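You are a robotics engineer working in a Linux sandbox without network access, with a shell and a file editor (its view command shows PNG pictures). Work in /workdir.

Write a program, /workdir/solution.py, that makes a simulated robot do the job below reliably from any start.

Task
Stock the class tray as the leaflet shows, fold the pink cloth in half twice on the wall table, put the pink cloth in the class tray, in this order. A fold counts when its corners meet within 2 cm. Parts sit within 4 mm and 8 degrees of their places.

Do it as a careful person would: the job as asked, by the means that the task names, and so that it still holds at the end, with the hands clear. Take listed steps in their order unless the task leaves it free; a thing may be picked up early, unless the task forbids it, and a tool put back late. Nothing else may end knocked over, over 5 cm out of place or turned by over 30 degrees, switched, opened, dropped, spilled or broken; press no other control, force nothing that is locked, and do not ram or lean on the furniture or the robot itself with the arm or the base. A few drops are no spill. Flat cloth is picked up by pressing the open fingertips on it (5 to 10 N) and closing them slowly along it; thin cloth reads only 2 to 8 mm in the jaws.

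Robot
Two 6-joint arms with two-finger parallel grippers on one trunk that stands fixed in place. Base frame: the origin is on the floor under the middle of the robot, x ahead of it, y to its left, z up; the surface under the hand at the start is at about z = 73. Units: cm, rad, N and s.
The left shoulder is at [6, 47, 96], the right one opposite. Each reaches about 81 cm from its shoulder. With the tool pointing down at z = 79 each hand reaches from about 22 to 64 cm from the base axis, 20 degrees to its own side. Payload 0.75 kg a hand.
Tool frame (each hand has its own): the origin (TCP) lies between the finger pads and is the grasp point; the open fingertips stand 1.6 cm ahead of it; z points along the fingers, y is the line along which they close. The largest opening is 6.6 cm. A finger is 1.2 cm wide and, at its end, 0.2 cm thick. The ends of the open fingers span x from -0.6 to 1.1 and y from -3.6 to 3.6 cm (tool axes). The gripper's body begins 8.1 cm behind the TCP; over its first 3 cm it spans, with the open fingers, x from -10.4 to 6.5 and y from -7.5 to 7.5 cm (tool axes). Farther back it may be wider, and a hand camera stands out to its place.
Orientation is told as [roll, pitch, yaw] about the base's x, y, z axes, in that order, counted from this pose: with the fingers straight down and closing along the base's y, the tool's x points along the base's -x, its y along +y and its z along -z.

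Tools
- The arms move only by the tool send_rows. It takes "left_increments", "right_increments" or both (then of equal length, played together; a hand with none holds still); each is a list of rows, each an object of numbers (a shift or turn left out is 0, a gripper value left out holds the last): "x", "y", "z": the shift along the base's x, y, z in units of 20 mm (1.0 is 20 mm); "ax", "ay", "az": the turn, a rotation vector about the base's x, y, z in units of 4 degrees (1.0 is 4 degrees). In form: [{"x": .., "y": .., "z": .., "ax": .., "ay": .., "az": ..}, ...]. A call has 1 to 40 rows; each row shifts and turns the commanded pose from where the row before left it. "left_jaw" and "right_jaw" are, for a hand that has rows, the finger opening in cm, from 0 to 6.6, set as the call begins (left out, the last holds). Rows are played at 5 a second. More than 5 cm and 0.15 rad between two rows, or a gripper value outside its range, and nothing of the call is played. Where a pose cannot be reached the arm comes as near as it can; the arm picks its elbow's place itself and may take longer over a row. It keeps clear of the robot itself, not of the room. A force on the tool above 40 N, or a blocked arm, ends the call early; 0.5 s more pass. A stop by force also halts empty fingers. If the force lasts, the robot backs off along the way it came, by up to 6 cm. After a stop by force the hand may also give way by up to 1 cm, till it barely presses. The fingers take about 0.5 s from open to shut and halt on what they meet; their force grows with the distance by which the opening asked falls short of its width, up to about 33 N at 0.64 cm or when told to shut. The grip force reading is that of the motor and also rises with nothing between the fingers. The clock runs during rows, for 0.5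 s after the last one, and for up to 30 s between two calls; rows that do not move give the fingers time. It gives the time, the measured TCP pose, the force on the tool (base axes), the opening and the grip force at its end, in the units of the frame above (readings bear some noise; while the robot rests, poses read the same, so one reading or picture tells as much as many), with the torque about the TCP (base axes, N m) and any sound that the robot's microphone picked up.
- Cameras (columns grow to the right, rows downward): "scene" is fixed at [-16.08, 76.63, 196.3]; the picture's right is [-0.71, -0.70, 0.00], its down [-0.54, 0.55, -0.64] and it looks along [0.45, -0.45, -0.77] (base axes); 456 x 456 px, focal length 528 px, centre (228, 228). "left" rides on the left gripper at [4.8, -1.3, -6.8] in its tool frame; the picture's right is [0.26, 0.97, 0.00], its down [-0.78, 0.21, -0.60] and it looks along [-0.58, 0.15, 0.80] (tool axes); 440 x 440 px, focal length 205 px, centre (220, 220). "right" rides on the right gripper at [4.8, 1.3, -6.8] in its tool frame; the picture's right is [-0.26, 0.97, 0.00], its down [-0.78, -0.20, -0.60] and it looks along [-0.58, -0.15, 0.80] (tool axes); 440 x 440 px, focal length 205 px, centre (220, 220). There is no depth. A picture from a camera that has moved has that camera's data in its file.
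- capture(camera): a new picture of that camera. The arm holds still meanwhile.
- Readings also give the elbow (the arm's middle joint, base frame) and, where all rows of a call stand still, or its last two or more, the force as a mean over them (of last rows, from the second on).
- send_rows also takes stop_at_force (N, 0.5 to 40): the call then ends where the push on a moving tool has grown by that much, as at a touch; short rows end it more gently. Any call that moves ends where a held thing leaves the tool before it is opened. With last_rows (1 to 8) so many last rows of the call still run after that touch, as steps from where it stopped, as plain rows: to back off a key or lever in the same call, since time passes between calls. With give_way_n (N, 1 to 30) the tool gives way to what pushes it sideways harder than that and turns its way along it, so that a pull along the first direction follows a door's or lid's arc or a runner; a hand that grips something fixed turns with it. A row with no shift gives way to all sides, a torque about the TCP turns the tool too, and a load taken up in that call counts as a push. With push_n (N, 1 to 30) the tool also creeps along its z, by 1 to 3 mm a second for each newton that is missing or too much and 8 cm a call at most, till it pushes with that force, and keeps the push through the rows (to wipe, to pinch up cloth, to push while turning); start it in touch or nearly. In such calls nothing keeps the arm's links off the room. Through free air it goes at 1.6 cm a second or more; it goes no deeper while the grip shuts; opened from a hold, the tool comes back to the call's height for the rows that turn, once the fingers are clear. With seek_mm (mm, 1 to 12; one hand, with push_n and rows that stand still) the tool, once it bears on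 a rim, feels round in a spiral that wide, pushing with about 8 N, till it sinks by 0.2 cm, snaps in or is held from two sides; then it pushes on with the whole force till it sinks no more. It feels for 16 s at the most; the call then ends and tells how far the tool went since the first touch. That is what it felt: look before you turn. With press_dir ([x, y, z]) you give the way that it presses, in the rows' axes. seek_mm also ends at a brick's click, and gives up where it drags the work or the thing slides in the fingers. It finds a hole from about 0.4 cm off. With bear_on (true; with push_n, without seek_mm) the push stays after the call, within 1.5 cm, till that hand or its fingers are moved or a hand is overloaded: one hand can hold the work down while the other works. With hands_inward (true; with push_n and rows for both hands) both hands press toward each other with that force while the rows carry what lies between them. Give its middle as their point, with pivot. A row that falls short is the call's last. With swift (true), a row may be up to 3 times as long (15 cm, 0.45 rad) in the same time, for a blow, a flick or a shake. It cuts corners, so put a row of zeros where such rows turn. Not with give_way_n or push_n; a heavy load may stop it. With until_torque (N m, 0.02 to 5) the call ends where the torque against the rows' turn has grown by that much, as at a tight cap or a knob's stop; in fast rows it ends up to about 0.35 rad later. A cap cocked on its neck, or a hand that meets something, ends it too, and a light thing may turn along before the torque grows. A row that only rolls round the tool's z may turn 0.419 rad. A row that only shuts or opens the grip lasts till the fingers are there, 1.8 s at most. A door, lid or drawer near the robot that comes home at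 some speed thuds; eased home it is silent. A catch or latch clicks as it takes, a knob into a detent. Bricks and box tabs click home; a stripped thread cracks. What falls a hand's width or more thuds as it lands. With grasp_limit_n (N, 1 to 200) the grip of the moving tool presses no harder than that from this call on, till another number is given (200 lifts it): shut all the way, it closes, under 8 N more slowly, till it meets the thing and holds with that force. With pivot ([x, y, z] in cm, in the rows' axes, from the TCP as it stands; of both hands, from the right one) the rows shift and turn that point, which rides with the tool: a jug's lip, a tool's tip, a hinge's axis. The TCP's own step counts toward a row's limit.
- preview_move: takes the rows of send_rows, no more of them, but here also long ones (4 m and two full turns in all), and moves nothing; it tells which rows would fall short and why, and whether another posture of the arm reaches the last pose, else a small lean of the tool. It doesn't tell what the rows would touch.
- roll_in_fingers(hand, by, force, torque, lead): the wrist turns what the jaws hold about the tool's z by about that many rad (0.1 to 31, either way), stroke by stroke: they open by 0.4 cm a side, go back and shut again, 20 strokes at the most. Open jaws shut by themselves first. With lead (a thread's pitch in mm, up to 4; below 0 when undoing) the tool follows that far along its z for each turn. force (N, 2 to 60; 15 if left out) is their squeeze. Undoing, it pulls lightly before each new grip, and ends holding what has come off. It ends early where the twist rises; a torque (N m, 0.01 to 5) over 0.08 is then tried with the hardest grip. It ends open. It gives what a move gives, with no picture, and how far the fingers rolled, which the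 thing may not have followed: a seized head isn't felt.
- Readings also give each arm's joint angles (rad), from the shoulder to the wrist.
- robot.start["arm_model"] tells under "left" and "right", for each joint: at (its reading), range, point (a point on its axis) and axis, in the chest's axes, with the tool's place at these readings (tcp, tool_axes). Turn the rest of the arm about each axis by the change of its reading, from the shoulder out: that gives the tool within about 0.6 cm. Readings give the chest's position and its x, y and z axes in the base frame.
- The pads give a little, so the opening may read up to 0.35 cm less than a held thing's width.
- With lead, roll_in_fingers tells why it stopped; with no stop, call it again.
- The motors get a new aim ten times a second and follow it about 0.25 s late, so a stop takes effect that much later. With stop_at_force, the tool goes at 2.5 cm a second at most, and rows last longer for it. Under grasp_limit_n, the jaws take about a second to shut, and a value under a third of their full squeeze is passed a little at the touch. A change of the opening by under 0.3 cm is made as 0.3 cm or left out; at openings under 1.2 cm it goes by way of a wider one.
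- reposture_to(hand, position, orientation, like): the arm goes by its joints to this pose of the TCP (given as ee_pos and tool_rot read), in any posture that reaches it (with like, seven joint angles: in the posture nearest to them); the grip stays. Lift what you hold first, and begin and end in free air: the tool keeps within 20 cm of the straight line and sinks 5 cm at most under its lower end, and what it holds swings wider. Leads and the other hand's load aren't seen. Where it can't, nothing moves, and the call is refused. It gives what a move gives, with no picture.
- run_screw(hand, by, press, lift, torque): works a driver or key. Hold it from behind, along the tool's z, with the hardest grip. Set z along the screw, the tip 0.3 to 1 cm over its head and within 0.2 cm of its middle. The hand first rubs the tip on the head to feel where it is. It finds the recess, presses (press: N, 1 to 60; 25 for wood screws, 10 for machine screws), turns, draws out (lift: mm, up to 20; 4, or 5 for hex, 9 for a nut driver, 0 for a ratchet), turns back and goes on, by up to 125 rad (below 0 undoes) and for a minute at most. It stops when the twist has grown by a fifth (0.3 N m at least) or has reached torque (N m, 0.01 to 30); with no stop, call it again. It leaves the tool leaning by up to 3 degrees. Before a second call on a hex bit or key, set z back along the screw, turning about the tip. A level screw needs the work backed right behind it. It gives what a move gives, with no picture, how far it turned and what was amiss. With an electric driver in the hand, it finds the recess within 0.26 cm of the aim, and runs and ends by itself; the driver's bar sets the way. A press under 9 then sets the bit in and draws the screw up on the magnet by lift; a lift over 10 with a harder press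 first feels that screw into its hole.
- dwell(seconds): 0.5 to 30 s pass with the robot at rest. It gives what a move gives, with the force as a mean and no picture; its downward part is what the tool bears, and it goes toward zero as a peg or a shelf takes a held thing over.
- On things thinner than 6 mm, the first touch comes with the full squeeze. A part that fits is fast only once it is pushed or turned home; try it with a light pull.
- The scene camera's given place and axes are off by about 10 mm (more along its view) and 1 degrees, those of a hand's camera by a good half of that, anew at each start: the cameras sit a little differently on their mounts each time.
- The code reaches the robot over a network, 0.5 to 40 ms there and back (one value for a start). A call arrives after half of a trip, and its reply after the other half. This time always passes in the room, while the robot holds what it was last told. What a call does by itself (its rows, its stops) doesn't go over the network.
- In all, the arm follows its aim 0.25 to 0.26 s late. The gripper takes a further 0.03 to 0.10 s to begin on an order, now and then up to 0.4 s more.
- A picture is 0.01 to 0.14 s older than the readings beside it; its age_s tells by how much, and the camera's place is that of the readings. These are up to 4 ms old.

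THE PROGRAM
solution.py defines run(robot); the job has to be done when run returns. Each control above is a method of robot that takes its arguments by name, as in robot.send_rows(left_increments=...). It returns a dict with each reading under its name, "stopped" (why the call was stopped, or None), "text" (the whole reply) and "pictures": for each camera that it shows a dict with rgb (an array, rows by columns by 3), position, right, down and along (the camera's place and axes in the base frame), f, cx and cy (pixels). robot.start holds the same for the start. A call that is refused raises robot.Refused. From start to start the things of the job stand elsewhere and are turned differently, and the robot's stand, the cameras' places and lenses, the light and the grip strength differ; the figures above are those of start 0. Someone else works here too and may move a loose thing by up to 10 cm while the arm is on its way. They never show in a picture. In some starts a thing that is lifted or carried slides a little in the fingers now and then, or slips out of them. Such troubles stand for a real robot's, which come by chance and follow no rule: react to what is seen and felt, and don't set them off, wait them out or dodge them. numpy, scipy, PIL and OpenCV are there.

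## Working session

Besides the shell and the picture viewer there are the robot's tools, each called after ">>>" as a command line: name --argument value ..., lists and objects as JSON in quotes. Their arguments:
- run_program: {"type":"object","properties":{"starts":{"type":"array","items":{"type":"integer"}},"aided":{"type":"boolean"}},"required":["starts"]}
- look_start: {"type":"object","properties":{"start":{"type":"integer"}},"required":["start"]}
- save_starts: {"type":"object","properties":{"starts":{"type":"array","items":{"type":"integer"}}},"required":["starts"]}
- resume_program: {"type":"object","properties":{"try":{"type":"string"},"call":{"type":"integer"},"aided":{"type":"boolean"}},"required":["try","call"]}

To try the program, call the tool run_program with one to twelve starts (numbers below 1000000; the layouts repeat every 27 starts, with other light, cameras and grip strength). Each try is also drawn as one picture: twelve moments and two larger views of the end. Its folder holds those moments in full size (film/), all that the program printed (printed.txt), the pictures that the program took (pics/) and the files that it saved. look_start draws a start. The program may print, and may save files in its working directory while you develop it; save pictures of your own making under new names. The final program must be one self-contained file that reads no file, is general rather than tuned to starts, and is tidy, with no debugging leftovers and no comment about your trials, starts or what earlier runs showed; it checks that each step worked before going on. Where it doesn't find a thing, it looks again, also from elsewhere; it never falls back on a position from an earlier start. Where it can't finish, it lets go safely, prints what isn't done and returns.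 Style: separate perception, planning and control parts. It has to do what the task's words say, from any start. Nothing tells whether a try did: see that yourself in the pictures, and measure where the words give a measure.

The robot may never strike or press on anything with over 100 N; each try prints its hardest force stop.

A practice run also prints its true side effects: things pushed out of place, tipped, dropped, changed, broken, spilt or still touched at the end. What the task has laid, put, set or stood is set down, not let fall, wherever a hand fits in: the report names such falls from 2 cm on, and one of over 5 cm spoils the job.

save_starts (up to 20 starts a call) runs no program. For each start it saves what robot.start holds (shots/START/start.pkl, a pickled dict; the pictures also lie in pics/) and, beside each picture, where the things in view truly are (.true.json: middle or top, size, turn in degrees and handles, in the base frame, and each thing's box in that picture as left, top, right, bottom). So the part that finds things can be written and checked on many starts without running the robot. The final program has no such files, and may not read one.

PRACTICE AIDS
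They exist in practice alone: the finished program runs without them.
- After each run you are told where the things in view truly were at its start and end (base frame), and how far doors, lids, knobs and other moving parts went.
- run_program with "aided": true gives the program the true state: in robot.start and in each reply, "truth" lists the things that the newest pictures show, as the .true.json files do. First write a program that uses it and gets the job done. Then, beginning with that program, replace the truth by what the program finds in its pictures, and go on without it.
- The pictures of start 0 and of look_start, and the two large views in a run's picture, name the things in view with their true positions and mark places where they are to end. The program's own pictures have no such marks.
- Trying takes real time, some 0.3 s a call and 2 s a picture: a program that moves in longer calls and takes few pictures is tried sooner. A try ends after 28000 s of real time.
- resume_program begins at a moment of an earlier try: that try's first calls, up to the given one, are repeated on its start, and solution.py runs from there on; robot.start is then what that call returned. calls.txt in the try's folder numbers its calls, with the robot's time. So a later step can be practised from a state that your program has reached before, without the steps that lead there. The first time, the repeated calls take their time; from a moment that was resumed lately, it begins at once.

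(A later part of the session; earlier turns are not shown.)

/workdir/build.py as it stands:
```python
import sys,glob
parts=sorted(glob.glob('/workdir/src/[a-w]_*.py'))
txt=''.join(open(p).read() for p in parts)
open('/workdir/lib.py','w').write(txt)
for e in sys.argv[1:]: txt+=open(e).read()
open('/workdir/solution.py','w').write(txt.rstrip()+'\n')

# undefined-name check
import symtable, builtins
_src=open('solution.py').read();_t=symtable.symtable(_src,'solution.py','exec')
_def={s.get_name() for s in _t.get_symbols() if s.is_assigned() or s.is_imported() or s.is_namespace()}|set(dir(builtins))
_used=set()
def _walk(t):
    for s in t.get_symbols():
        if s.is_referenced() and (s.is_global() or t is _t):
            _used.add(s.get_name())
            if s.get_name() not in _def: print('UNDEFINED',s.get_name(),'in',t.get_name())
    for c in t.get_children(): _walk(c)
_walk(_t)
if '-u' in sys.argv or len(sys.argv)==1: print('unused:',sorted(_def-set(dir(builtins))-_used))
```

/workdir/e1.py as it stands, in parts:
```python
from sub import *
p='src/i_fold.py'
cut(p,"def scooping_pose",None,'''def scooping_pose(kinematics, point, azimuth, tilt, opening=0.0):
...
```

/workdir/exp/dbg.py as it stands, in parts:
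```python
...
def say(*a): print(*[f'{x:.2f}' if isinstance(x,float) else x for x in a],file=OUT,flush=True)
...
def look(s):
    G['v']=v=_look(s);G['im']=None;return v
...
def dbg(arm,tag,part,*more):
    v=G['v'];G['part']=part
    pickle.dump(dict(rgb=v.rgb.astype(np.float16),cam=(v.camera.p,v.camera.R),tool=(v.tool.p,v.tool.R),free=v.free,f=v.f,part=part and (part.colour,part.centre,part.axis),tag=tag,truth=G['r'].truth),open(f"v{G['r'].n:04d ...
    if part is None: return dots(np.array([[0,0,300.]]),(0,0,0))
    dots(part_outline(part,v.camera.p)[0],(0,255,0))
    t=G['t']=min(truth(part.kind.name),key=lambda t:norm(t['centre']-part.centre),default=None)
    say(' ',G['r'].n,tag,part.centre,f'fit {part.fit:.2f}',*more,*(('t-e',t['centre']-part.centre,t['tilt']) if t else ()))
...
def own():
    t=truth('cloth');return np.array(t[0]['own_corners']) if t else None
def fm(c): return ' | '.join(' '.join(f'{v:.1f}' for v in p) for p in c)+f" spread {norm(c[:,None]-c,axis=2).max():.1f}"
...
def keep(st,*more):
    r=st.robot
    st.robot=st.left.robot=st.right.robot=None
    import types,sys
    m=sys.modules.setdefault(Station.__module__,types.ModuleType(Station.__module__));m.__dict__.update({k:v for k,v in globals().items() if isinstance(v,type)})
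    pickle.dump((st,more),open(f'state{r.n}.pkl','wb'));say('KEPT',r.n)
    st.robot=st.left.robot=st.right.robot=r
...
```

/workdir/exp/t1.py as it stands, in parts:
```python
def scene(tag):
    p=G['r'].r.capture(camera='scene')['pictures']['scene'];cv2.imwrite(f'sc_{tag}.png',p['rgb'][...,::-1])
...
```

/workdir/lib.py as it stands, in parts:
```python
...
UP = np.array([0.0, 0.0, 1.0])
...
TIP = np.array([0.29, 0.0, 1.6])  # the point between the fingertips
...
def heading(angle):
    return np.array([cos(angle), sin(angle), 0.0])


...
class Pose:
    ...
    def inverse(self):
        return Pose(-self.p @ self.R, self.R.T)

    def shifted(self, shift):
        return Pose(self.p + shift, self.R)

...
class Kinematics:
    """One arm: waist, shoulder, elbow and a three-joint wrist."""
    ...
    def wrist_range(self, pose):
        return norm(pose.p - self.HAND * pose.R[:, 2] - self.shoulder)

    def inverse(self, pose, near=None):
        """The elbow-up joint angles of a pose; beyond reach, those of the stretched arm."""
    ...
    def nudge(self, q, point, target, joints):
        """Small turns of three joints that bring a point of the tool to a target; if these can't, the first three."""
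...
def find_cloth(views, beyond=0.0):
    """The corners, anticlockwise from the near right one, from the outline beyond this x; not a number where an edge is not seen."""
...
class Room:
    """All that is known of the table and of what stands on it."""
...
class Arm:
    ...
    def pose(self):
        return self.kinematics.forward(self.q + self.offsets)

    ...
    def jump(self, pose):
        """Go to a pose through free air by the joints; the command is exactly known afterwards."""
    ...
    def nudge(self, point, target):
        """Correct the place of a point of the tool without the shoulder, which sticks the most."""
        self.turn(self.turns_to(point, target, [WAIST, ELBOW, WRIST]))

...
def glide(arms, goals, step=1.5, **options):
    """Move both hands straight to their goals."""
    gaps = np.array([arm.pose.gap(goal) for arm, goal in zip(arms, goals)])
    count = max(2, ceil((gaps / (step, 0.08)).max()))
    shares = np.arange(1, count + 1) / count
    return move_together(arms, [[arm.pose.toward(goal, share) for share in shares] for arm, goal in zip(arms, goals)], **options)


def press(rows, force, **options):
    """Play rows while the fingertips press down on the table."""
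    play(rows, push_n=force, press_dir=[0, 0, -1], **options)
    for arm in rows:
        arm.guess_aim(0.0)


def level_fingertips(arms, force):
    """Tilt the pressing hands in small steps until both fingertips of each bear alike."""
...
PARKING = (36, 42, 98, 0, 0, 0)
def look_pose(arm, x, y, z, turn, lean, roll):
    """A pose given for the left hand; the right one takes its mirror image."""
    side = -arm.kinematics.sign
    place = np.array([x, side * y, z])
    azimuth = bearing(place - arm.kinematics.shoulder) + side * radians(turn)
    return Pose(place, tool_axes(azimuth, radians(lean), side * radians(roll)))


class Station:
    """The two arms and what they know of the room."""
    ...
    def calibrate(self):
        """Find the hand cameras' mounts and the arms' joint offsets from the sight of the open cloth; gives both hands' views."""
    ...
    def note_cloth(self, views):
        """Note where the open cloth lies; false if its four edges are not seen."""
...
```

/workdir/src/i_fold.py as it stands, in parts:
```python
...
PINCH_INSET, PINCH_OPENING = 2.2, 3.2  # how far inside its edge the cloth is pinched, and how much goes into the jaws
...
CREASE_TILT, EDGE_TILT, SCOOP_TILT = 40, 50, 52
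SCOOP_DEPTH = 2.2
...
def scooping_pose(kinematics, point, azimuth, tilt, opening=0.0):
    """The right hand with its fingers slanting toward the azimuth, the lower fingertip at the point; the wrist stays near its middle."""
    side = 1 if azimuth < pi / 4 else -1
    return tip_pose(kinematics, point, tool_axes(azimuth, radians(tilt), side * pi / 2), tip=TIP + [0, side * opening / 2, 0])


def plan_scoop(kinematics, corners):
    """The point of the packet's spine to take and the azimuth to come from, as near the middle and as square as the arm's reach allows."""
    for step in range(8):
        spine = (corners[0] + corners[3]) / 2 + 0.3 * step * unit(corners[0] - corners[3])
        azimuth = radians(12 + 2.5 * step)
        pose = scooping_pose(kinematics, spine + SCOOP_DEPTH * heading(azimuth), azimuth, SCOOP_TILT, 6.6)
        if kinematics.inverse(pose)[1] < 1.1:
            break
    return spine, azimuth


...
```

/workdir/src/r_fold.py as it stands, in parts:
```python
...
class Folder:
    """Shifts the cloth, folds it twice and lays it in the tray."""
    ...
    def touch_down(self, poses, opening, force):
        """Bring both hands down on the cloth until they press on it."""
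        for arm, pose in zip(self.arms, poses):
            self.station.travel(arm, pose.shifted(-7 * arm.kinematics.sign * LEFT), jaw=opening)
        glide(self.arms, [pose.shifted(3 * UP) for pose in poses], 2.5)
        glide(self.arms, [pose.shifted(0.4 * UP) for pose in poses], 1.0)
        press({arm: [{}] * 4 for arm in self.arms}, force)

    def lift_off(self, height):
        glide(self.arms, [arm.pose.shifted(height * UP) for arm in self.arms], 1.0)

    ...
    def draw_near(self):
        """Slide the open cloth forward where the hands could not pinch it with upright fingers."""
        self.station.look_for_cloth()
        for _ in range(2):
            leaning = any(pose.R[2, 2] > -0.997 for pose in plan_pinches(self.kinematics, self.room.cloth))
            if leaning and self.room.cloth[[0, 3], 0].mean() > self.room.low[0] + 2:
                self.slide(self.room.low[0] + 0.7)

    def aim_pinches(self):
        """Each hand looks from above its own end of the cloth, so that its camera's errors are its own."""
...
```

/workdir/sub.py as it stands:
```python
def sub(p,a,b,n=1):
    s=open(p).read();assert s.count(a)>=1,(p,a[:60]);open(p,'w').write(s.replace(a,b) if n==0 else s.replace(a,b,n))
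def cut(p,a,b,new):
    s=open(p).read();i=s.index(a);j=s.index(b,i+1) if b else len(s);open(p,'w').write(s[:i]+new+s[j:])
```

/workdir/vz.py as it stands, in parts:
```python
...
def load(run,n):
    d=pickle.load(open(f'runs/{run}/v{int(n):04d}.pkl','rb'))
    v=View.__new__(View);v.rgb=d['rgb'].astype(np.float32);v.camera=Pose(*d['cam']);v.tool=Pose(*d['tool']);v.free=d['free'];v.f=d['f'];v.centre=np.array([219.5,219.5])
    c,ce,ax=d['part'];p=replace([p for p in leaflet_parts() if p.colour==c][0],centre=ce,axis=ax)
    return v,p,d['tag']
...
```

```bash
cd /workdir && python - <<'E'
from sub import *
sub('src/i_fold.py','''        if kinematics.inverse(pose)[1] < 1.1:
            break''','''        if pose.R[2, 2] < 0.001 - cos(radians(SCOOP_TILT)) and kinematics.inverse(pose)[1] < 1.15:
            break''')
E
python build.py >/dev/null; grep -h -B1 "clear" runs/069_start*/out.txt | grep packet | cut -c1-100 | head -5; grep -h "packet \[" runs/069_start*/out.txt | cut -c1-75 | head -30 | tail -12; cat > t44.py <<'E'
from lib import *
np.set_printoptions(precision=2,suppress=True,linewidth=170)
K=Kinematics('right')
for x in (35,36.5,38):
  for y in (3,4,6):
    c=np.array([[x,y,73.1],[x+16.7,y,73.1],[x+16.7,y+13.8,73.1],[x,y+13.8,73.1]])
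    s,az=plan_scoop(K,c);P=[scooping_pose(K,s+u*heading(az),az,SCOOP_TILT,6.6) for u in(-1.5,SCOOP_DEPTH)]
    print(x,y,s[1]-y,round(degrees(az),1),[K.inverse(p)[1].round(2) for p in P],[round(K.wrist_range(p),1) for p in P],[round(degrees(acos(-p.R[2,2]))) for p in P])
E
python t44.py
```

```text
  168 packet [36.32  5.45 52.79  2.9  54.6  17.6  37.89 19.65] T 54.8 16.6 73.1 | 54.7 17.6 73.1 | 5
  181 packet [37.98  4.2  54.66  0.62 56.9  15.17 40.5  18.11] T 56.5 14.1 73.1 | 56.5 14.8 73.2 | 5
  201 packet [38.75  4.48 55.38  0.43 58.07 14.93 41.65 18.19] T 57.6 13.8 73.1 | 57.6 14.6 73.2 | 5
  198 packet [38.34  3.18 55.31  2.3  55.82 17.37 38.53 17.89] T 54.8 16.2 73.1 | 53.9 18.0 73.1 | 5
  169 packet [37.13  2.7  54.    0.88 54.92 15.43 38.21 17.17] T 54.4 14.6 
  171 packet [37.27  2.71 54.13  0.87 54.88 15.67 38.31 16.96] T 54.4 14.6 
  193 packet [ 44.53 -49.14  58.9  -47.44  55.42 -30.19  41.82 -32.46] T 55
  195 packet [ 44.63 -49.53  58.43 -47.41  56.58 -30.3   41.83 -32.49] T 55
  152 packet [36.45  2.13 53.7   3.85 52.58 17.04 36.16 17.63] T 53.0 16.8 
  154 packet [36.59  2.18 53.74  3.6  52.55 16.85 36.24 17.24] T 53.0 16.8 
  176 packet [ 35.88 -35.64  50.49 -35.27  49.46 -18.36  35.15 -17.87] T 49
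  178 packet [ 35.97 -35.68  50.41 -35.31  49.67 -18.14  35.27 -18.48] T 49
  159 packet [36.41  3.9  53.33  0.89 55.28 15.47 38.59 18.19] T 54.9 14.4 
  161 packet [36.65  3.9  53.44  0.9  55.26 15.47 38.58 17.83] T 54.9 14.4 
  179 packet [37.86  4.2  54.54  0.61 56.93 15.16 40.52 18.84] T 56.5 14.1 
  181 packet [37.98  4.2  54.66  0.62 56.9  15.17 40.5  18.11] T 56.5 14.1 
35 3 6.6 14.5 [np.float64(1.07), np.float64(1.14)] [np.float64(54.8), np.float64(56.6)] [52, 52]
35 4 6.300000000000001 17.0 [np.float64(1.07), np.float64(1.15)] [np.float64(54.8), np.float64(56.8)] [52, 52]
35 6 5.4 24.5 [np.float64(1.04), np.float64(1.14)] [np.float64(54.1), np.float64(56.5)] [52, 52]
36.5 3 6.300000000000001 17.0 [np.float64(1.05), np.float64(1.13)] [np.float64(54.3), np.float64(56.3)] [52, 52]
36.5 4 6.0 19.5 [np.float64(1.05), np.float64(1.14)] [np.float64(54.3), np.float64(56.5)] [52, 52]
36.5 6 5.100000000000001 27.0 [np.float64(1.03), np.float64(1.13)] [np.float64(53.7), np.float64(56.3)] [52, 52]
38 3 6.300000000000001 17.0 [np.float64(1.06), np.float64(1.15)] [np.float64(54.7), np.float64(56.8)] [52, 52]
38 4 5.700000000000001 22.0 [np.float64(1.04), np.float64(1.13)] [np.float64(53.9), np.float64(56.3)] [52, 52]
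38 6 5.100000000000001 27.0 [np.float64(1.05), np.float64(1.15)] [np.float64(54.2), np.float64(56.9)] [52, 52]
```

```bash
cd /workdir && python - <<'E'
from sub import *
sub('src/r_fold.py','''        glide(self.arms, [pose.shifted(0.4 * UP) for pose in poses], 1.0)
''','''        glide(self.arms, [pose.shifted(1.0 * UP) for pose in poses], 0.7)
        for arm, pose in 2 * list(zip(self.arms, poses)):
            miss = (pose(TIP) - arm.pose(TIP)) * [1, 1, 0]
            if norm(miss) > 0.2:
                arm.nudge(TIP, arm.pose(TIP) + miss)
        glide(self.arms, [pose.shifted(0.4 * UP) for pose in poses], 0.2)
        glide(self.arms, [pose.shifted(-0.2 * UP) for pose in poses], 0.2)
''')
E
cat > exp/t3.py <<'E'
_play=play
def play(rows,jaw=None,**o):
    r=_play(rows,jaw,**o)
    if G.get('watch'): say('   ',G['r'].n,''.join(a.side[0] for a in rows),'push' if 'push_n' in o else '    ',*[x for a,p in zip(G['arms'],G['watch']) for x in (a.pose(TIP)-p(TIP),f'{a.force[2]:.0f}',a.aim_known)])
    return r
def go(robot):
    st=Station(robot);L,R=G['arms']=st.arms
    for arm in st.arms: arm.jump(look_pose(arm,*PARKING))
    lv,rv=st.calibrate();c=find_cloth(lv+rv)
    T=[t for t in robot.start['truth'] if 'wall table' in t['name']][0];xf=T['top'][0]-23.75 if 'top' in T else T['centre'][0]-23.75
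    st.room=G['room']=Room(np.array([xf,-45,73]),np.array([xf+47.5,55,73]),None,None);st.note_cloth(lv+rv)
    F=Folder(st);F.draw_near();P=F.aim_pinches();keep(st,F,P);c0=own()
    say('lean',[round(degrees(acos(-p.R[2,2]))) for p in P],[a.kinematics.inverse(p)[1:3] for a,p in zip(st.arms,P)],'aimed off',[p(TIP)[0]-c0[i,0].mean() for p,i in zip(P,([0,3],[1,2]))])
    G['watch']=P
    F.touch_down(P,PINCH_OPENING,10);level_fingertips(st.arms,10)
    R.look();say('P pressed',(own()-c0)[[0,3,1,2],0])
    press({arm:[{}]*10 for arm in st.arms},10,jaw=0.0,grasp_limit_n=7.5)
    play({arm:[{}]*3 for arm in st.arms},0.0,grasp_limit_n=200)
    R.look();dbg(None,'',None);say('P pinch',(own()-c0)[[0,3,1,2],0],L.width,R.width);G['watch']=None
    F.lift_off(3);glide(st.arms,[p.shifted(5*UP) for p in P],1.0)
    R.look();dbg(None,'',None);c=own();say('P tent',[(c[i,0].mean()-a.pose(TIP)[0])*2 for a,i in zip(st.arms,([0,3],[1,2]))],fm(c))
E
python build.py exp/dbg.py exp/t3.py; python - <<'E'
import pickle,glob
f=glob.glob('/workdir/runs/072_start275/v*.pkl')[0];print([t for t in pickle.load(open(f,'rb'))['truth'] if 'table' in t['name']])
import json;print([t for t in json.load(open(glob.glob('/workdir/shots/0/pics/*scene.true.json')[0])) if 'table' in t['name']])
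E
```

```text
[{'name': 'wall table', 'top': [56.0, 10.0, 73.0], 'size': [98.0, 45.7], 'yaw': -90.0}]Traceback (most recent call last):
  File "<stdin>", line 3, in <module>
TypeError: string indices must be integers, not 'str'
```

```bash
cd /workdir && python - <<'E'
from sub import *
sub('exp/t3.py',"T=[t for t in robot.start['truth'] if 'wall table' in t['name']][0];xf=T['top'][0]-23.75 if 'top' in T else T['centre'][0]-23.75","xf=32.25 if int(os.getcwd().split('start')[-1])%27 in(0,1,2,4,5,9,10,14,15,16,17,18,20,23,24,26) else 27.25")
E
python build.py exp/dbg.py exp/t3.py
```

```text
(no output)
```

>>> run_program --starts '[275,277,281,276,272,293,297,298]' --aided true

```text
start 275: the program ran to its end; ended at 85 s after 66 calls; force stops 0; side effects: class cloth is still touched; picture: runs/073_start275/film.png
truly, at the start (base frame, cm): class tray middle [58.0, -25.3, 76.4], turned -87.0 degrees; ribbon spool middle [48.1, 50.5, 74.5], turned 157.0 degrees; ribbon spool middle [74.6, 40.5, 73.9], turned -40.0 degrees; ribbon spool middle [45.7, 31.8, 73.9], turned 47.0 degrees; ribbon spool middle [59.6, 52.3, 74.5], turned -175.0 degrees; ribbon spool middle [69.0, 53.4, 74.3], turned 155.0 degrees; stamen tube middle [54.5, 30.7, 76.4], turned 79.0 degrees; stamen tube middle [53.0, 41.4, 77.0], turned -12.0 degrees; stamen tube middle [42.0, 58.5, 73.8], turned 0.0 degrees; stamen tube middle [54.5, 48.4, 77.0], turned 117.0 degrees; tint pot middle [57.1, 42.2, 75.7], turned -116.0 degrees; tint pot middle [47.6, 57.7, 75.1], turned 47.0 degrees; pink cloth middle [46.7, 11.4, 73.1], its own corners [[32.8, 27.9, 73.1], [32.8, -5.3, 73.1], [60.4, -4.7, 73.1], [60.6, 27.4, 73.1]], 98% lying open; wall table top [56.0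, 10.0, 73.0], turned -90.0 degrees; class tray top [52.3, -25.5, 73.5], turned -87.0 degrees; parts board middle [52.2, 44.5, 74.1], turned -90.0 degrees
truly, at the end (base frame, cm): class tray middle [58.0, -25.3, 76.4], turned -87.0 degrees; ribbon spool middle [48.1, 50.5, 74.5], turned 157.0 degrees; ribbon spool middle [74.6, 40.5, 73.9], turned -40.0 degrees; ribbon spool middle [45.7, 31.8, 73.9], turned 47.0 degrees; ribbon spool middle [59.6, 52.3, 74.5], turned -175.0 degrees; ribbon spool middle [69.0, 53.4, 74.3], turned 155.0 degrees; stamen tube middle [54.5, 30.7, 76.4], turned 79.0 degrees; stamen tube middle [53.0, 41.4, 77.0], turned -12.0 degrees; stamen tube middle [42.0, 58.5, 73.8], turned 0.0 degrees; stamen tube middle [54.5, 48.4, 77.0], turned 117.0 degrees; tint pot middle [57.1, 42.2, 75.7], turned -116.0 degrees; tint pot middle [47.6, 57.7, 75.1], turned 47.0 degrees; pink cloth middle [46.5, 11.5, 74.5], its own corners [[36.3, 28.6, 73.1], [35.9, -5.3, 73.1], [56.8, -5.1, 73.1], [57.0, 27.9, 73.1]], 77% lying open; class tray top [52.3, -25.5, 73.5], turned -87.0 degrees; parts board middle [52.2, 44.5, 74.1], turned -90.0 degrees; leaflet middle [73.5, 11.5, 87.7], turned -90.0 degrees

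start 277: the program ran to its end; ended at 92 s after 67 calls; force stops 0; side effects: class cloth is still touched; picture: runs/073_start277/film.png
truly, at the start (base frame, cm): class tray middle [54.5, -26.6, 76.4], turned -91.0 degrees; ribbon spool middle [42.5, 40.8, 74.5], turned -165.0 degrees; ribbon spool middle [68.8, 44.6, 73.9], turned -164.0 degrees; ribbon spool middle [32.8, 49.5, 74.5], turned 48.0 degrees; ribbon spool middle [31.1, 57.0, 73.9], turned -33.0 degrees; ribbon spool middle [52.8, 47.0, 74.5], turned -5.0 degrees; stamen tube middle [53.0, 30.0, 76.4], turned -48.0 degrees; stamen tube middle [38.2, 56.5, 76.4], turned -63.0 degrees; stamen tube middle [51.9, 41.3, 77.0], turned -133.0 degrees; stamen tube middle [69.1, 54.2, 76.4], turned -60.0 degrees; tint pot middle [43.8, 56.1, 75.1], turned -10.0 degrees; tint pot middle [46.5, 31.4, 74.3], turned 5.0 degrees; pink cloth middle [42.4, 10.4, 73.1], its own corners [[28.1, 26.6, 73.1], [28.8, -6.6, 73.1], [56.5, -5.4, 73.1], [56.0, 26.7, 73.1]], 98% lying open; wall table top [51.0, 10.0, 73.0], turned -90.0 degrees; class tray top [48.8, -26.5, 73.5], turned -91.0 degrees; parts board middle [47.2, 44.5, 74.1], turned -90.0 degrees
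truly, at the end (base frame, cm): class tray middle [54.5, -26.6, 76.4], turned -91.0 degrees; ribbon spool middle [42.5, 40.8, 74.5], turned -165.0 degrees; ribbon spool middle [68.8, 44.6, 73.9], turned -164.0 degrees; ribbon spool middle [32.8, 49.5, 74.5], turned 48.0 degrees; ribbon spool middle [31.1, 57.0, 73.9], turned -33.0 degrees; ribbon spool middle [52.8, 47.0, 74.5], turned -5.0 degrees; stamen tube middle [53.0, 30.0, 76.4], turned -48.0 degrees; stamen tube middle [38.2, 56.5, 76.4], turned -63.0 degrees; stamen tube middle [51.9, 41.3, 77.0], turned -133.0 degrees; stamen tube middle [69.1, 54.2, 76.4], turned -60.0 degrees; tint pot middle [43.8, 56.1, 75.1], turned -10.0 degrees; tint pot middle [46.5, 31.4, 74.3], turned 5.0 degrees; pink cloth middle [42.5, 10.4, 74.4], its own corners [[31.6, 27.4, 73.1], [31.4, -6.6, 73.1], [53.0, -6.0, 73.1], [52.5, 27.2, 73.1]], 79% lying open; parts board middle [47.2, 44.5, 74.1], turned -90.0 degrees; leaflet middle [67.4, 8.0, 87.7], turned -88.0 degrees

start 281: the program ran to its end; ended at 89 s after 64 calls; force stops 0; side effects: class cloth is still touched; picture: runs/073_start281/film.png
truly, at the start (base frame, cm): class tray middle [49.5, -26.5, 76.4], turned -91.0 degrees; ribbon spool middle [32.8, 58.9, 73.9], turned -67.0 degrees; ribbon spool middle [41.3, 57.9, 73.9], turned 71.0 degrees; ribbon spool middle [29.8, 48.5, 74.2], turned 97.0 degrees; ribbon spool middle [67.4, 44.4, 73.9], turned 115.0 degrees; ribbon spool middle [36.9, 45.5, 74.5], turned -173.0 degrees; stamen tube middle [56.1, 43.2, 77.0], turned -44.0 degrees; stamen tube middle [46.2, 46.2, 77.0], turned 144.0 degrees; stamen tube middle [61.6, 50.9, 77.0], turned -179.0 degrees; stamen tube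 middle [47.2, 30.2, 76.4], turned 177.0 degrees; tint pot middle [32.6, 31.5, 74.3], turned -171.0 degrees; tint pot middle [56.9, 56.0, 75.1], turned -115.0 degrees; pink cloth middle [44.3, 8.7, 73.1], its own corners [[29.0, 24.0, 73.1], [31.8, -9.1, 73.1], [59.3, -6.2, 73.1], [56.8, 25.8, 73.1]], 99% lying open; wall table top [51.0, 10.0, 73.0], turned -90.0 degrees; class tray top [43.7, -26.4, 73.5], turned -91.0 degrees; parts board middle [47.2, 44.5, 74.1], turned -90.0 degrees
truly, at the end (base frame, cm): class tray middle [49.5, -26.5, 76.4], turned -91.0 degrees; ribbon spool middle [32.8, 58.9, 73.9], turned -67.0 degrees; ribbon spool middle [41.3, 57.9, 73.9], turned 71.0 degrees; ribbon spool middle [29.8, 48.5, 74.2], turned 97.0 degrees; ribbon spool middle [67.4, 44.4, 73.9], turned 115.0 degrees; ribbon spool middle [36.9, 45.5, 74.5], turned -173.0 degrees; stamen tube middle [56.1, 43.2, 77.0], turned -44.0 degrees; stamen tube middle [46.2, 46.2, 77.0], turned 144.0 degrees; stamen tube middle [61.6, 50.9, 77.0], turned -179.0 degrees; stamen tube middle [47.2, 30.2, 76.4], turned 177.0 degrees; tint pot middle [32.6, 31.5, 74.3], turned -171.0 degrees; tint pot middle [56.9, 56.0, 75.1], turned -115.0 degrees; pink cloth middle [44.3, 8.6, 74.7], its own corners [[32.7, 24.4, 73.1], [35.4, -9.4, 73.3], [56.5, -6.5, 73.1], [53.1, 26.0, 73.1]], 76% lying open; class tray top [43.7, -26.4, 73.5], turned -91.0 degrees; parts board middle [47.2, 44.5, 74.1], turned -90.0 degrees; leaflet middle [68.3, 9.2, 87.7], turned -88.0 degrees

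start 276: the program ran to its end; ended at 86 s after 64 calls; force stops 0; side effects: class cloth is still touched; picture: runs/073_start276/film.png
truly, at the start (base frame, cm): class tray middle [54.1, -35.1, 76.4], turned 96.0 degrees; ribbon spool middle [31.1, 22.8, 74.2], turned 25.0 degrees; ribbon spool middle [40.9, 46.0, 74.2], turned -35.0 degrees; ribbon spool middle [30.4, 37.5, 74.3], turned -5.0 degrees; ribbon spool middle [69.5, 35.1, 73.9], turned -56.0 degrees; ribbon spool middle [54.4, 47.5, 73.9], turned -151.0 degrees; stamen tube middle [44.8, 29.5, 77.0], turned 24.0 degrees; stamen tube middle [66.1, 31.8, 73.8], turned 87.0 degrees; stamen tube middle [53.5, 26.3, 77.0], turned -6.0 degrees; stamen tube middle [44.4, 35.8, 77.0], turned -97.0 degrees; tint pot middle [32.3, 30.1, 75.7], turned -103.0 degrees; tint pot middle [68.1, 42.4, 75.1], turned -100.0 degrees; pink cloth middle [45.7, 1.5, 73.1], its own corners [[31.8, 18.0, 73.1], [31.7, -15.2, 73.1], [59.4, -14.6, 73.1], [59.6, 17.5, 73.1]], 98% lying open; wall table top [51.0, 0.0, 73.0], turned -90.0 degrees; class tray top [59.8, -34.5, 73.5], turned 96.0 degrees; parts board middle [47.2, 34.5, 74.1], turned -90.0 degrees
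truly, at the end (base frame, cm): class tray middle [54.1, -35.1, 76.4], turned 96.0 degrees; ribbon spool middle [31.1, 22.8, 74.2], turned 25.0 degrees; ribbon spool middle [40.9, 46.0, 74.2], turned -35.0 degrees; ribbon spool middle [30.4, 37.5, 74.3], turned -5.0 degrees; ribbon spool middle [69.5, 35.1, 73.9], turned -56.0 degrees; ribbon spool middle [54.4, 47.5, 73.9], turned -151.0 degrees; stamen tube middle [44.8, 29.5, 77.0], turned 24.0 degrees; stamen tube middle [66.1, 31.8, 73.8], turned 87.0 degrees; stamen tube middle [53.5, 26.3, 77.0], turned -6.0 degrees; stamen tube middle [44.4, 35.8, 77.0], turned -97.0 degrees; tint pot middle [32.3, 30.1, 75.7], turned -103.0 degrees; tint pot middle [68.1, 42.4, 75.1], turned -100.0 degrees; pink cloth middle [45.5, 1.4, 74.3], its own corners [[34.8, 18.5, 73.1], [34.8, -15.5, 73.1], [55.9, -15.2, 73.1], [56.7, 17.7, 73.1]], 78% lying open; parts board middle [47.2, 34.5, 74.1], turned -90.0 degrees; leaflet middle [68.1, 1.4, 87.7], turned -88.0 degrees

start 272: the program ran to its end; ended at 89 s after 66 calls; force stops 0; side effects: class cloth is still touched; picture: runs/073_start272/film.png
truly, at the start (base frame, cm): class tray middle [57.0, -24.6, 76.4], turned -87.0 degrees; ribbon spool middle [52.1, 56.9, 73.9], turned 166.0 degrees; ribbon spool middle [74.0, 44.2, 73.9], turned -91.0 degrees; ribbon spool middle [38.1, 32.3, 73.9], turned -172.0 degrees; ribbon spool middle [50.8, 49.8, 74.5], turned 129.0 degrees; ribbon spool middle [72.7, 52.5, 73.9], turned -101.0 degrees; stamen tube middle [74.0, 36.9, 76.4], turned 88.0 degrees; stamen tube middle [34.1, 54.3, 76.4], turned -94.0 degrees; stamen tube middle [52.4, 30.9, 76.4], turned -92.0 degrees; stamen tube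 middle [66.8, 39.8, 77.0], turned 174.0 degrees; tint pot middle [63.2, 31.4, 75.1], turned 22.0 degrees; tint pot middle [40.2, 46.0, 75.7], turned -87.0 degrees; pink cloth middle [48.8, 8.4, 73.1], its own corners [[35.8, 25.7, 73.1], [33.9, -7.5, 73.1], [61.6, -8.4, 73.1], [63.6, 23.6, 73.1]], 100% lying open; wall table top [56.0, 10.0, 73.0], turned -90.0 degrees; class tray top [51.2, -24.9, 73.5], turned -87.0 degrees; parts board middle [52.2, 44.5, 74.1], turned -90.0 degrees
truly, at the end (base frame, cm): class tray middle [57.0, -24.6, 76.4], turned -87.0 degrees; ribbon spool middle [52.1, 56.9, 73.9], turned 166.0 degrees; ribbon spool middle [74.0, 44.2, 73.9], turned -91.0 degrees; ribbon spool middle [38.1, 32.3, 73.9], turned -172.0 degrees; ribbon spool middle [50.8, 49.8, 74.5], turned 129.0 degrees; ribbon spool middle [72.7, 52.5, 73.9], turned -101.0 degrees; stamen tube middle [74.0, 36.9, 76.4], turned 88.0 degrees; stamen tube middle [34.1, 54.3, 76.4], turned -94.0 degrees; stamen tube middle [52.4, 30.9, 76.4], turned -92.0 degrees; stamen tube middle [66.8, 39.8, 77.0], turned 174.0 degrees; tint pot middle [63.2, 31.4, 75.1], turned 22.0 degrees; tint pot middle [40.2, 46.0, 75.7], turned -87.0 degrees; pink cloth middle [48.3, 7.9, 74.3], its own corners [[39.4, 25.9, 73.1], [35.7, -7.9, 73.1], [57.9, -9.2, 73.1], [60.2, 23.4, 73.1]], 79% lying open; parts board middle [52.2, 44.5, 74.1], turned -90.0 degrees; leaflet middle [73.5, 11.5, 87.7], turned -90.0 degrees

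start 293: the program ran to its end; ended at 116 s after 88 calls; force stops 0; side effects: class cloth is still touched; picture: runs/073_start293/film.png
truly, at the start (base frame, cm): class tray middle [55.7, -20.7, 76.4], turned -91.0 degrees; ribbon spool middle [69.5, 57.5, 74.3], turned 158.0 degrees; ribbon spool middle [49.0, 54.2, 74.5], turned 179.0 degrees; ribbon spool middle [42.8, 47.9, 74.5], turned 98.0 degrees; ribbon spool middle [74.3, 46.3, 73.9], turned -63.0 degrees; ribbon spool middle [35.3, 39.9, 74.2], turned -149.0 degrees; stamen tube middle [62.2, 34.5, 76.4], turned 38.0 degrees; stamen tube middle [55.9, 35.6, 76.4], turned -157.0 degrees; stamen tube middle [50.5, 36.3, 76.4], turned -178.0 degrees; stamen tube middle [57.7, 48.9, 77.0], turned 56.0 degrees; tint pot middle [38.9, 63.0, 75.1], turned -73.0 degrees; tint pot middle [43.8, 35.3, 75.1], turned -28.0 degrees; pink cloth middle [51.1, 11.5, 73.1], its own corners [[37.4, 28.2, 73.1], [36.9, -5.0, 73.1], [64.6, -4.8, 73.1], [65.2, 27.3, 73.1]], 100% lying open; wall table top [56.1, 15.0, 73.0], turned -90.0 degrees; class tray top [49.9, -20.6, 73.5], turned -91.0 degrees; parts board middle [52.9, 49.6, 74.1], turned -91.0 degrees
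truly, at the end (base frame, cm): class tray middle [55.7, -20.7, 76.4], turned -91.0 degrees; ribbon spool middle [69.5, 57.5, 74.3], turned 158.0 degrees; ribbon spool middle [49.0, 54.2, 74.5], turned 179.0 degrees; ribbon spool middle [42.8, 47.9, 74.5], turned 98.0 degrees; ribbon spool middle [74.3, 46.3, 73.9], turned -63.0 degrees; ribbon spool middle [35.3, 39.9, 74.2], turned -149.0 degrees; stamen tube middle [62.2, 34.5, 76.4], turned 38.0 degrees; stamen tube middle [55.9, 35.6, 76.4], turned -157.0 degrees; stamen tube middle [50.5, 36.3, 76.4], turned -178.0 degrees; stamen tube middle [57.7, 48.9, 77.0], turned 56.0 degrees; tint pot middle [38.9, 63.0, 75.1], turned -73.0 degrees; tint pot middle [43.8, 35.3, 75.1], turned -28.0 degrees; pink cloth middle [47.1, 11.0, 74.4], its own corners [[37.6, 28.3, 73.1], [35.8, -5.4, 73.1], [57.4, -5.4, 73.1], [57.5, 27.3, 73.1]], 76% lying open; parts board middle [52.9, 49.6, 74.1], turned -91.0 degrees; leaflet middle [72.6, 17.0, 87.7], turned -92.0 degrees

start 297: the program ran to its end; ended at 91 s after 68 calls; force stops 0; side effects: class cloth is still touched; picture: runs/073_start297/film.png
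truly, at the start (base frame, cm): class tray middle [53.4, -29.7, 76.4], turned -93.0 degrees; ribbon spool middle [43.7, 37.9, 74.5], turned 152.0 degrees; ribbon spool middle [48.1, 51.0, 74.2], turned -62.0 degrees; ribbon spool middle [45.3, 25.8, 73.9], turned 90.0 degrees; ribbon spool middle [36.4, 48.5, 74.4], turned -161.0 degrees; ribbon spool middle [73.2, 49.2, 73.9], turned -35.0 degrees; stamen tube middle [35.3, 34.2, 76.4], turned -33.0 degrees; stamen tube middle [38.0, 26.5, 73.9], turned 175.0 degrees; stamen tube middle [51.9, 33.8, 77.0], turned -110.0 degrees; stamen tube middle [72.5, 34.0, 76.4], turned -66.0 degrees; tint pot middle [57.7, 36.3, 75.7], turned -70.0 degrees; tint pot middle [59.5, 43.9, 75.7], turned 123.0 degrees; pink cloth middle [49.1, 2.8, 73.1], its own corners [[35.4, 19.5, 73.1], [34.9, -13.7, 73.1], [62.6, -13.5, 73.1], [63.2, 18.6, 73.1]], 98% lying open; wall table top [56.1, 5.0, 73.0], turned -90.0 degrees; class tray top [47.6, -29.5, 73.5], turned -93.0 degrees; parts board middle [52.2, 39.5, 74.1], turned -90.0 degrees
truly, at the end (base frame, cm): class tray middle [53.4, -29.7, 76.4], turned -93.0 degrees; ribbon spool middle [43.7, 37.9, 74.5], turned 152.0 degrees; ribbon spool middle [48.1, 51.0, 74.2], turned -62.0 degrees; ribbon spool middle [54.9, 24.8, 73.9], turned 88.0 degrees; ribbon spool middle [36.4, 48.5, 74.4], turned -161.0 degrees; ribbon spool middle [73.2, 49.2, 73.9], turned -35.0 degrees; stamen tube middle [35.3, 34.2, 76.4], turned -33.0 degrees; stamen tube middle [38.0, 26.5, 73.9], turned 175.0 degrees; stamen tube middle [51.9, 33.8, 77.0], turned -110.0 degrees; stamen tube middle [72.5, 34.0, 76.4], turned -66.0 degrees; tint pot middle [57.7, 36.3, 75.7], turned -70.0 degrees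; tint pot middle [59.5, 43.9, 75.7], turned 123.0 degrees; pink cloth middle [48.5, 3.0, 74.5], its own corners [[38.4, 20.2, 73.1], [37.8, -13.7, 73.1], [58.6, -13.4, 73.1], [58.9, 19.2, 73.1]], 75% lying open; class tray top [47.6, -29.5, 73.5], turned -93.0 degrees; parts board middle [52.2, 39.5, 74.1], turned -90.0 degrees; leaflet middle [72.6, 7.3, 87.7], turned -88.0 degrees

start 298: the program ran to its end; ended at 86 s after 63 calls; force stops 0; side effects: class cloth is still touched; picture: runs/073_start298/film.png
truly, at the start (base frame, cm): class tray middle [58.3, -30.9, 76.4], turned -88.0 degrees; ribbon spool middle [35.8, 43.5, 74.3], turned 88.0 degrees; ribbon spool middle [53.8, 51.9, 73.9], turned 106.0 degrees; ribbon spool middle [40.4, 51.0, 74.2], turned -170.0 degrees; ribbon spool middle [48.6, 32.9, 74.5], turned -166.0 degrees; ribbon spool middle [40.9, 26.0, 73.9], turned -171.0 degrees; stamen tube middle [75.9, 39.3, 76.4], turned 57.0 degrees; stamen tube middle [56.9, 26.4, 73.9], turned 169.0 degrees; stamen tube middle [60.5, 52.0, 76.4], turned 2.0 degrees; stamen tube middle [47.2, 26.2, 76.4], turned -57.0 degrees; tint pot middle [74.5, 48.4, 75.1], turned 117.0 degrees; tint pot middle [53.3, 39.5, 75.7], turned 138.0 degrees; pink cloth middle [51.6, 3.6, 73.1], its own corners [[36.9, 19.6, 73.1], [38.5, -13.7, 73.1], [66.3, -11.8, 73.4], [64.8, 20.3, 73.1]], 100% lying open; wall table top [56.1, 5.0, 73.0], turned -90.0 degrees; class tray top [52.5, -31.0, 73.5], turned -88.0 degrees; parts board middle [52.2, 39.5, 74.1], turned -90.0 degrees
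truly, at the end (base frame, cm): class tray middle [58.3, -30.9, 76.4], turned -88.0 degrees; ribbon spool middle [35.8, 43.5, 74.3], turned 88.0 degrees; ribbon spool middle [53.8, 51.9, 73.9], turned 106.0 degrees; ribbon spool middle [40.4, 51.0, 74.2], turned -170.0 degrees; ribbon spool middle [48.6, 32.9, 74.5], turned -166.0 degrees; ribbon spool middle [40.9, 26.0, 73.9], turned -171.0 degrees; stamen tube middle [75.9, 39.3, 76.4], turned 57.0 degrees; stamen tube middle [56.9, 26.4, 73.9], turned 169.0 degrees; stamen tube middle [60.5, 52.0, 76.4], turned 2.0 degrees; stamen tube middle [47.2, 26.2, 76.4], turned -57.0 degrees; tint pot middle [74.5, 48.4, 75.1], turned 117.0 degrees; tint pot middle [53.3, 39.5, 75.7], turned 138.0 degrees; pink cloth middle [51.4, 3.4, 74.5], its own corners [[40.0, 20.0, 73.1], [41.7, -14.0, 73.1], [62.6, -12.7, 73.1], [61.4, 20.2, 73.1]], 76% lying open; class tray top [52.5, -31.0, 73.5], turned -88.0 degrees; parts board middle [52.2, 39.5, 74.1], turned -90.0 degrees; leaflet middle [72.0, 7.2, 87.7], turned -90.0 degrees
```

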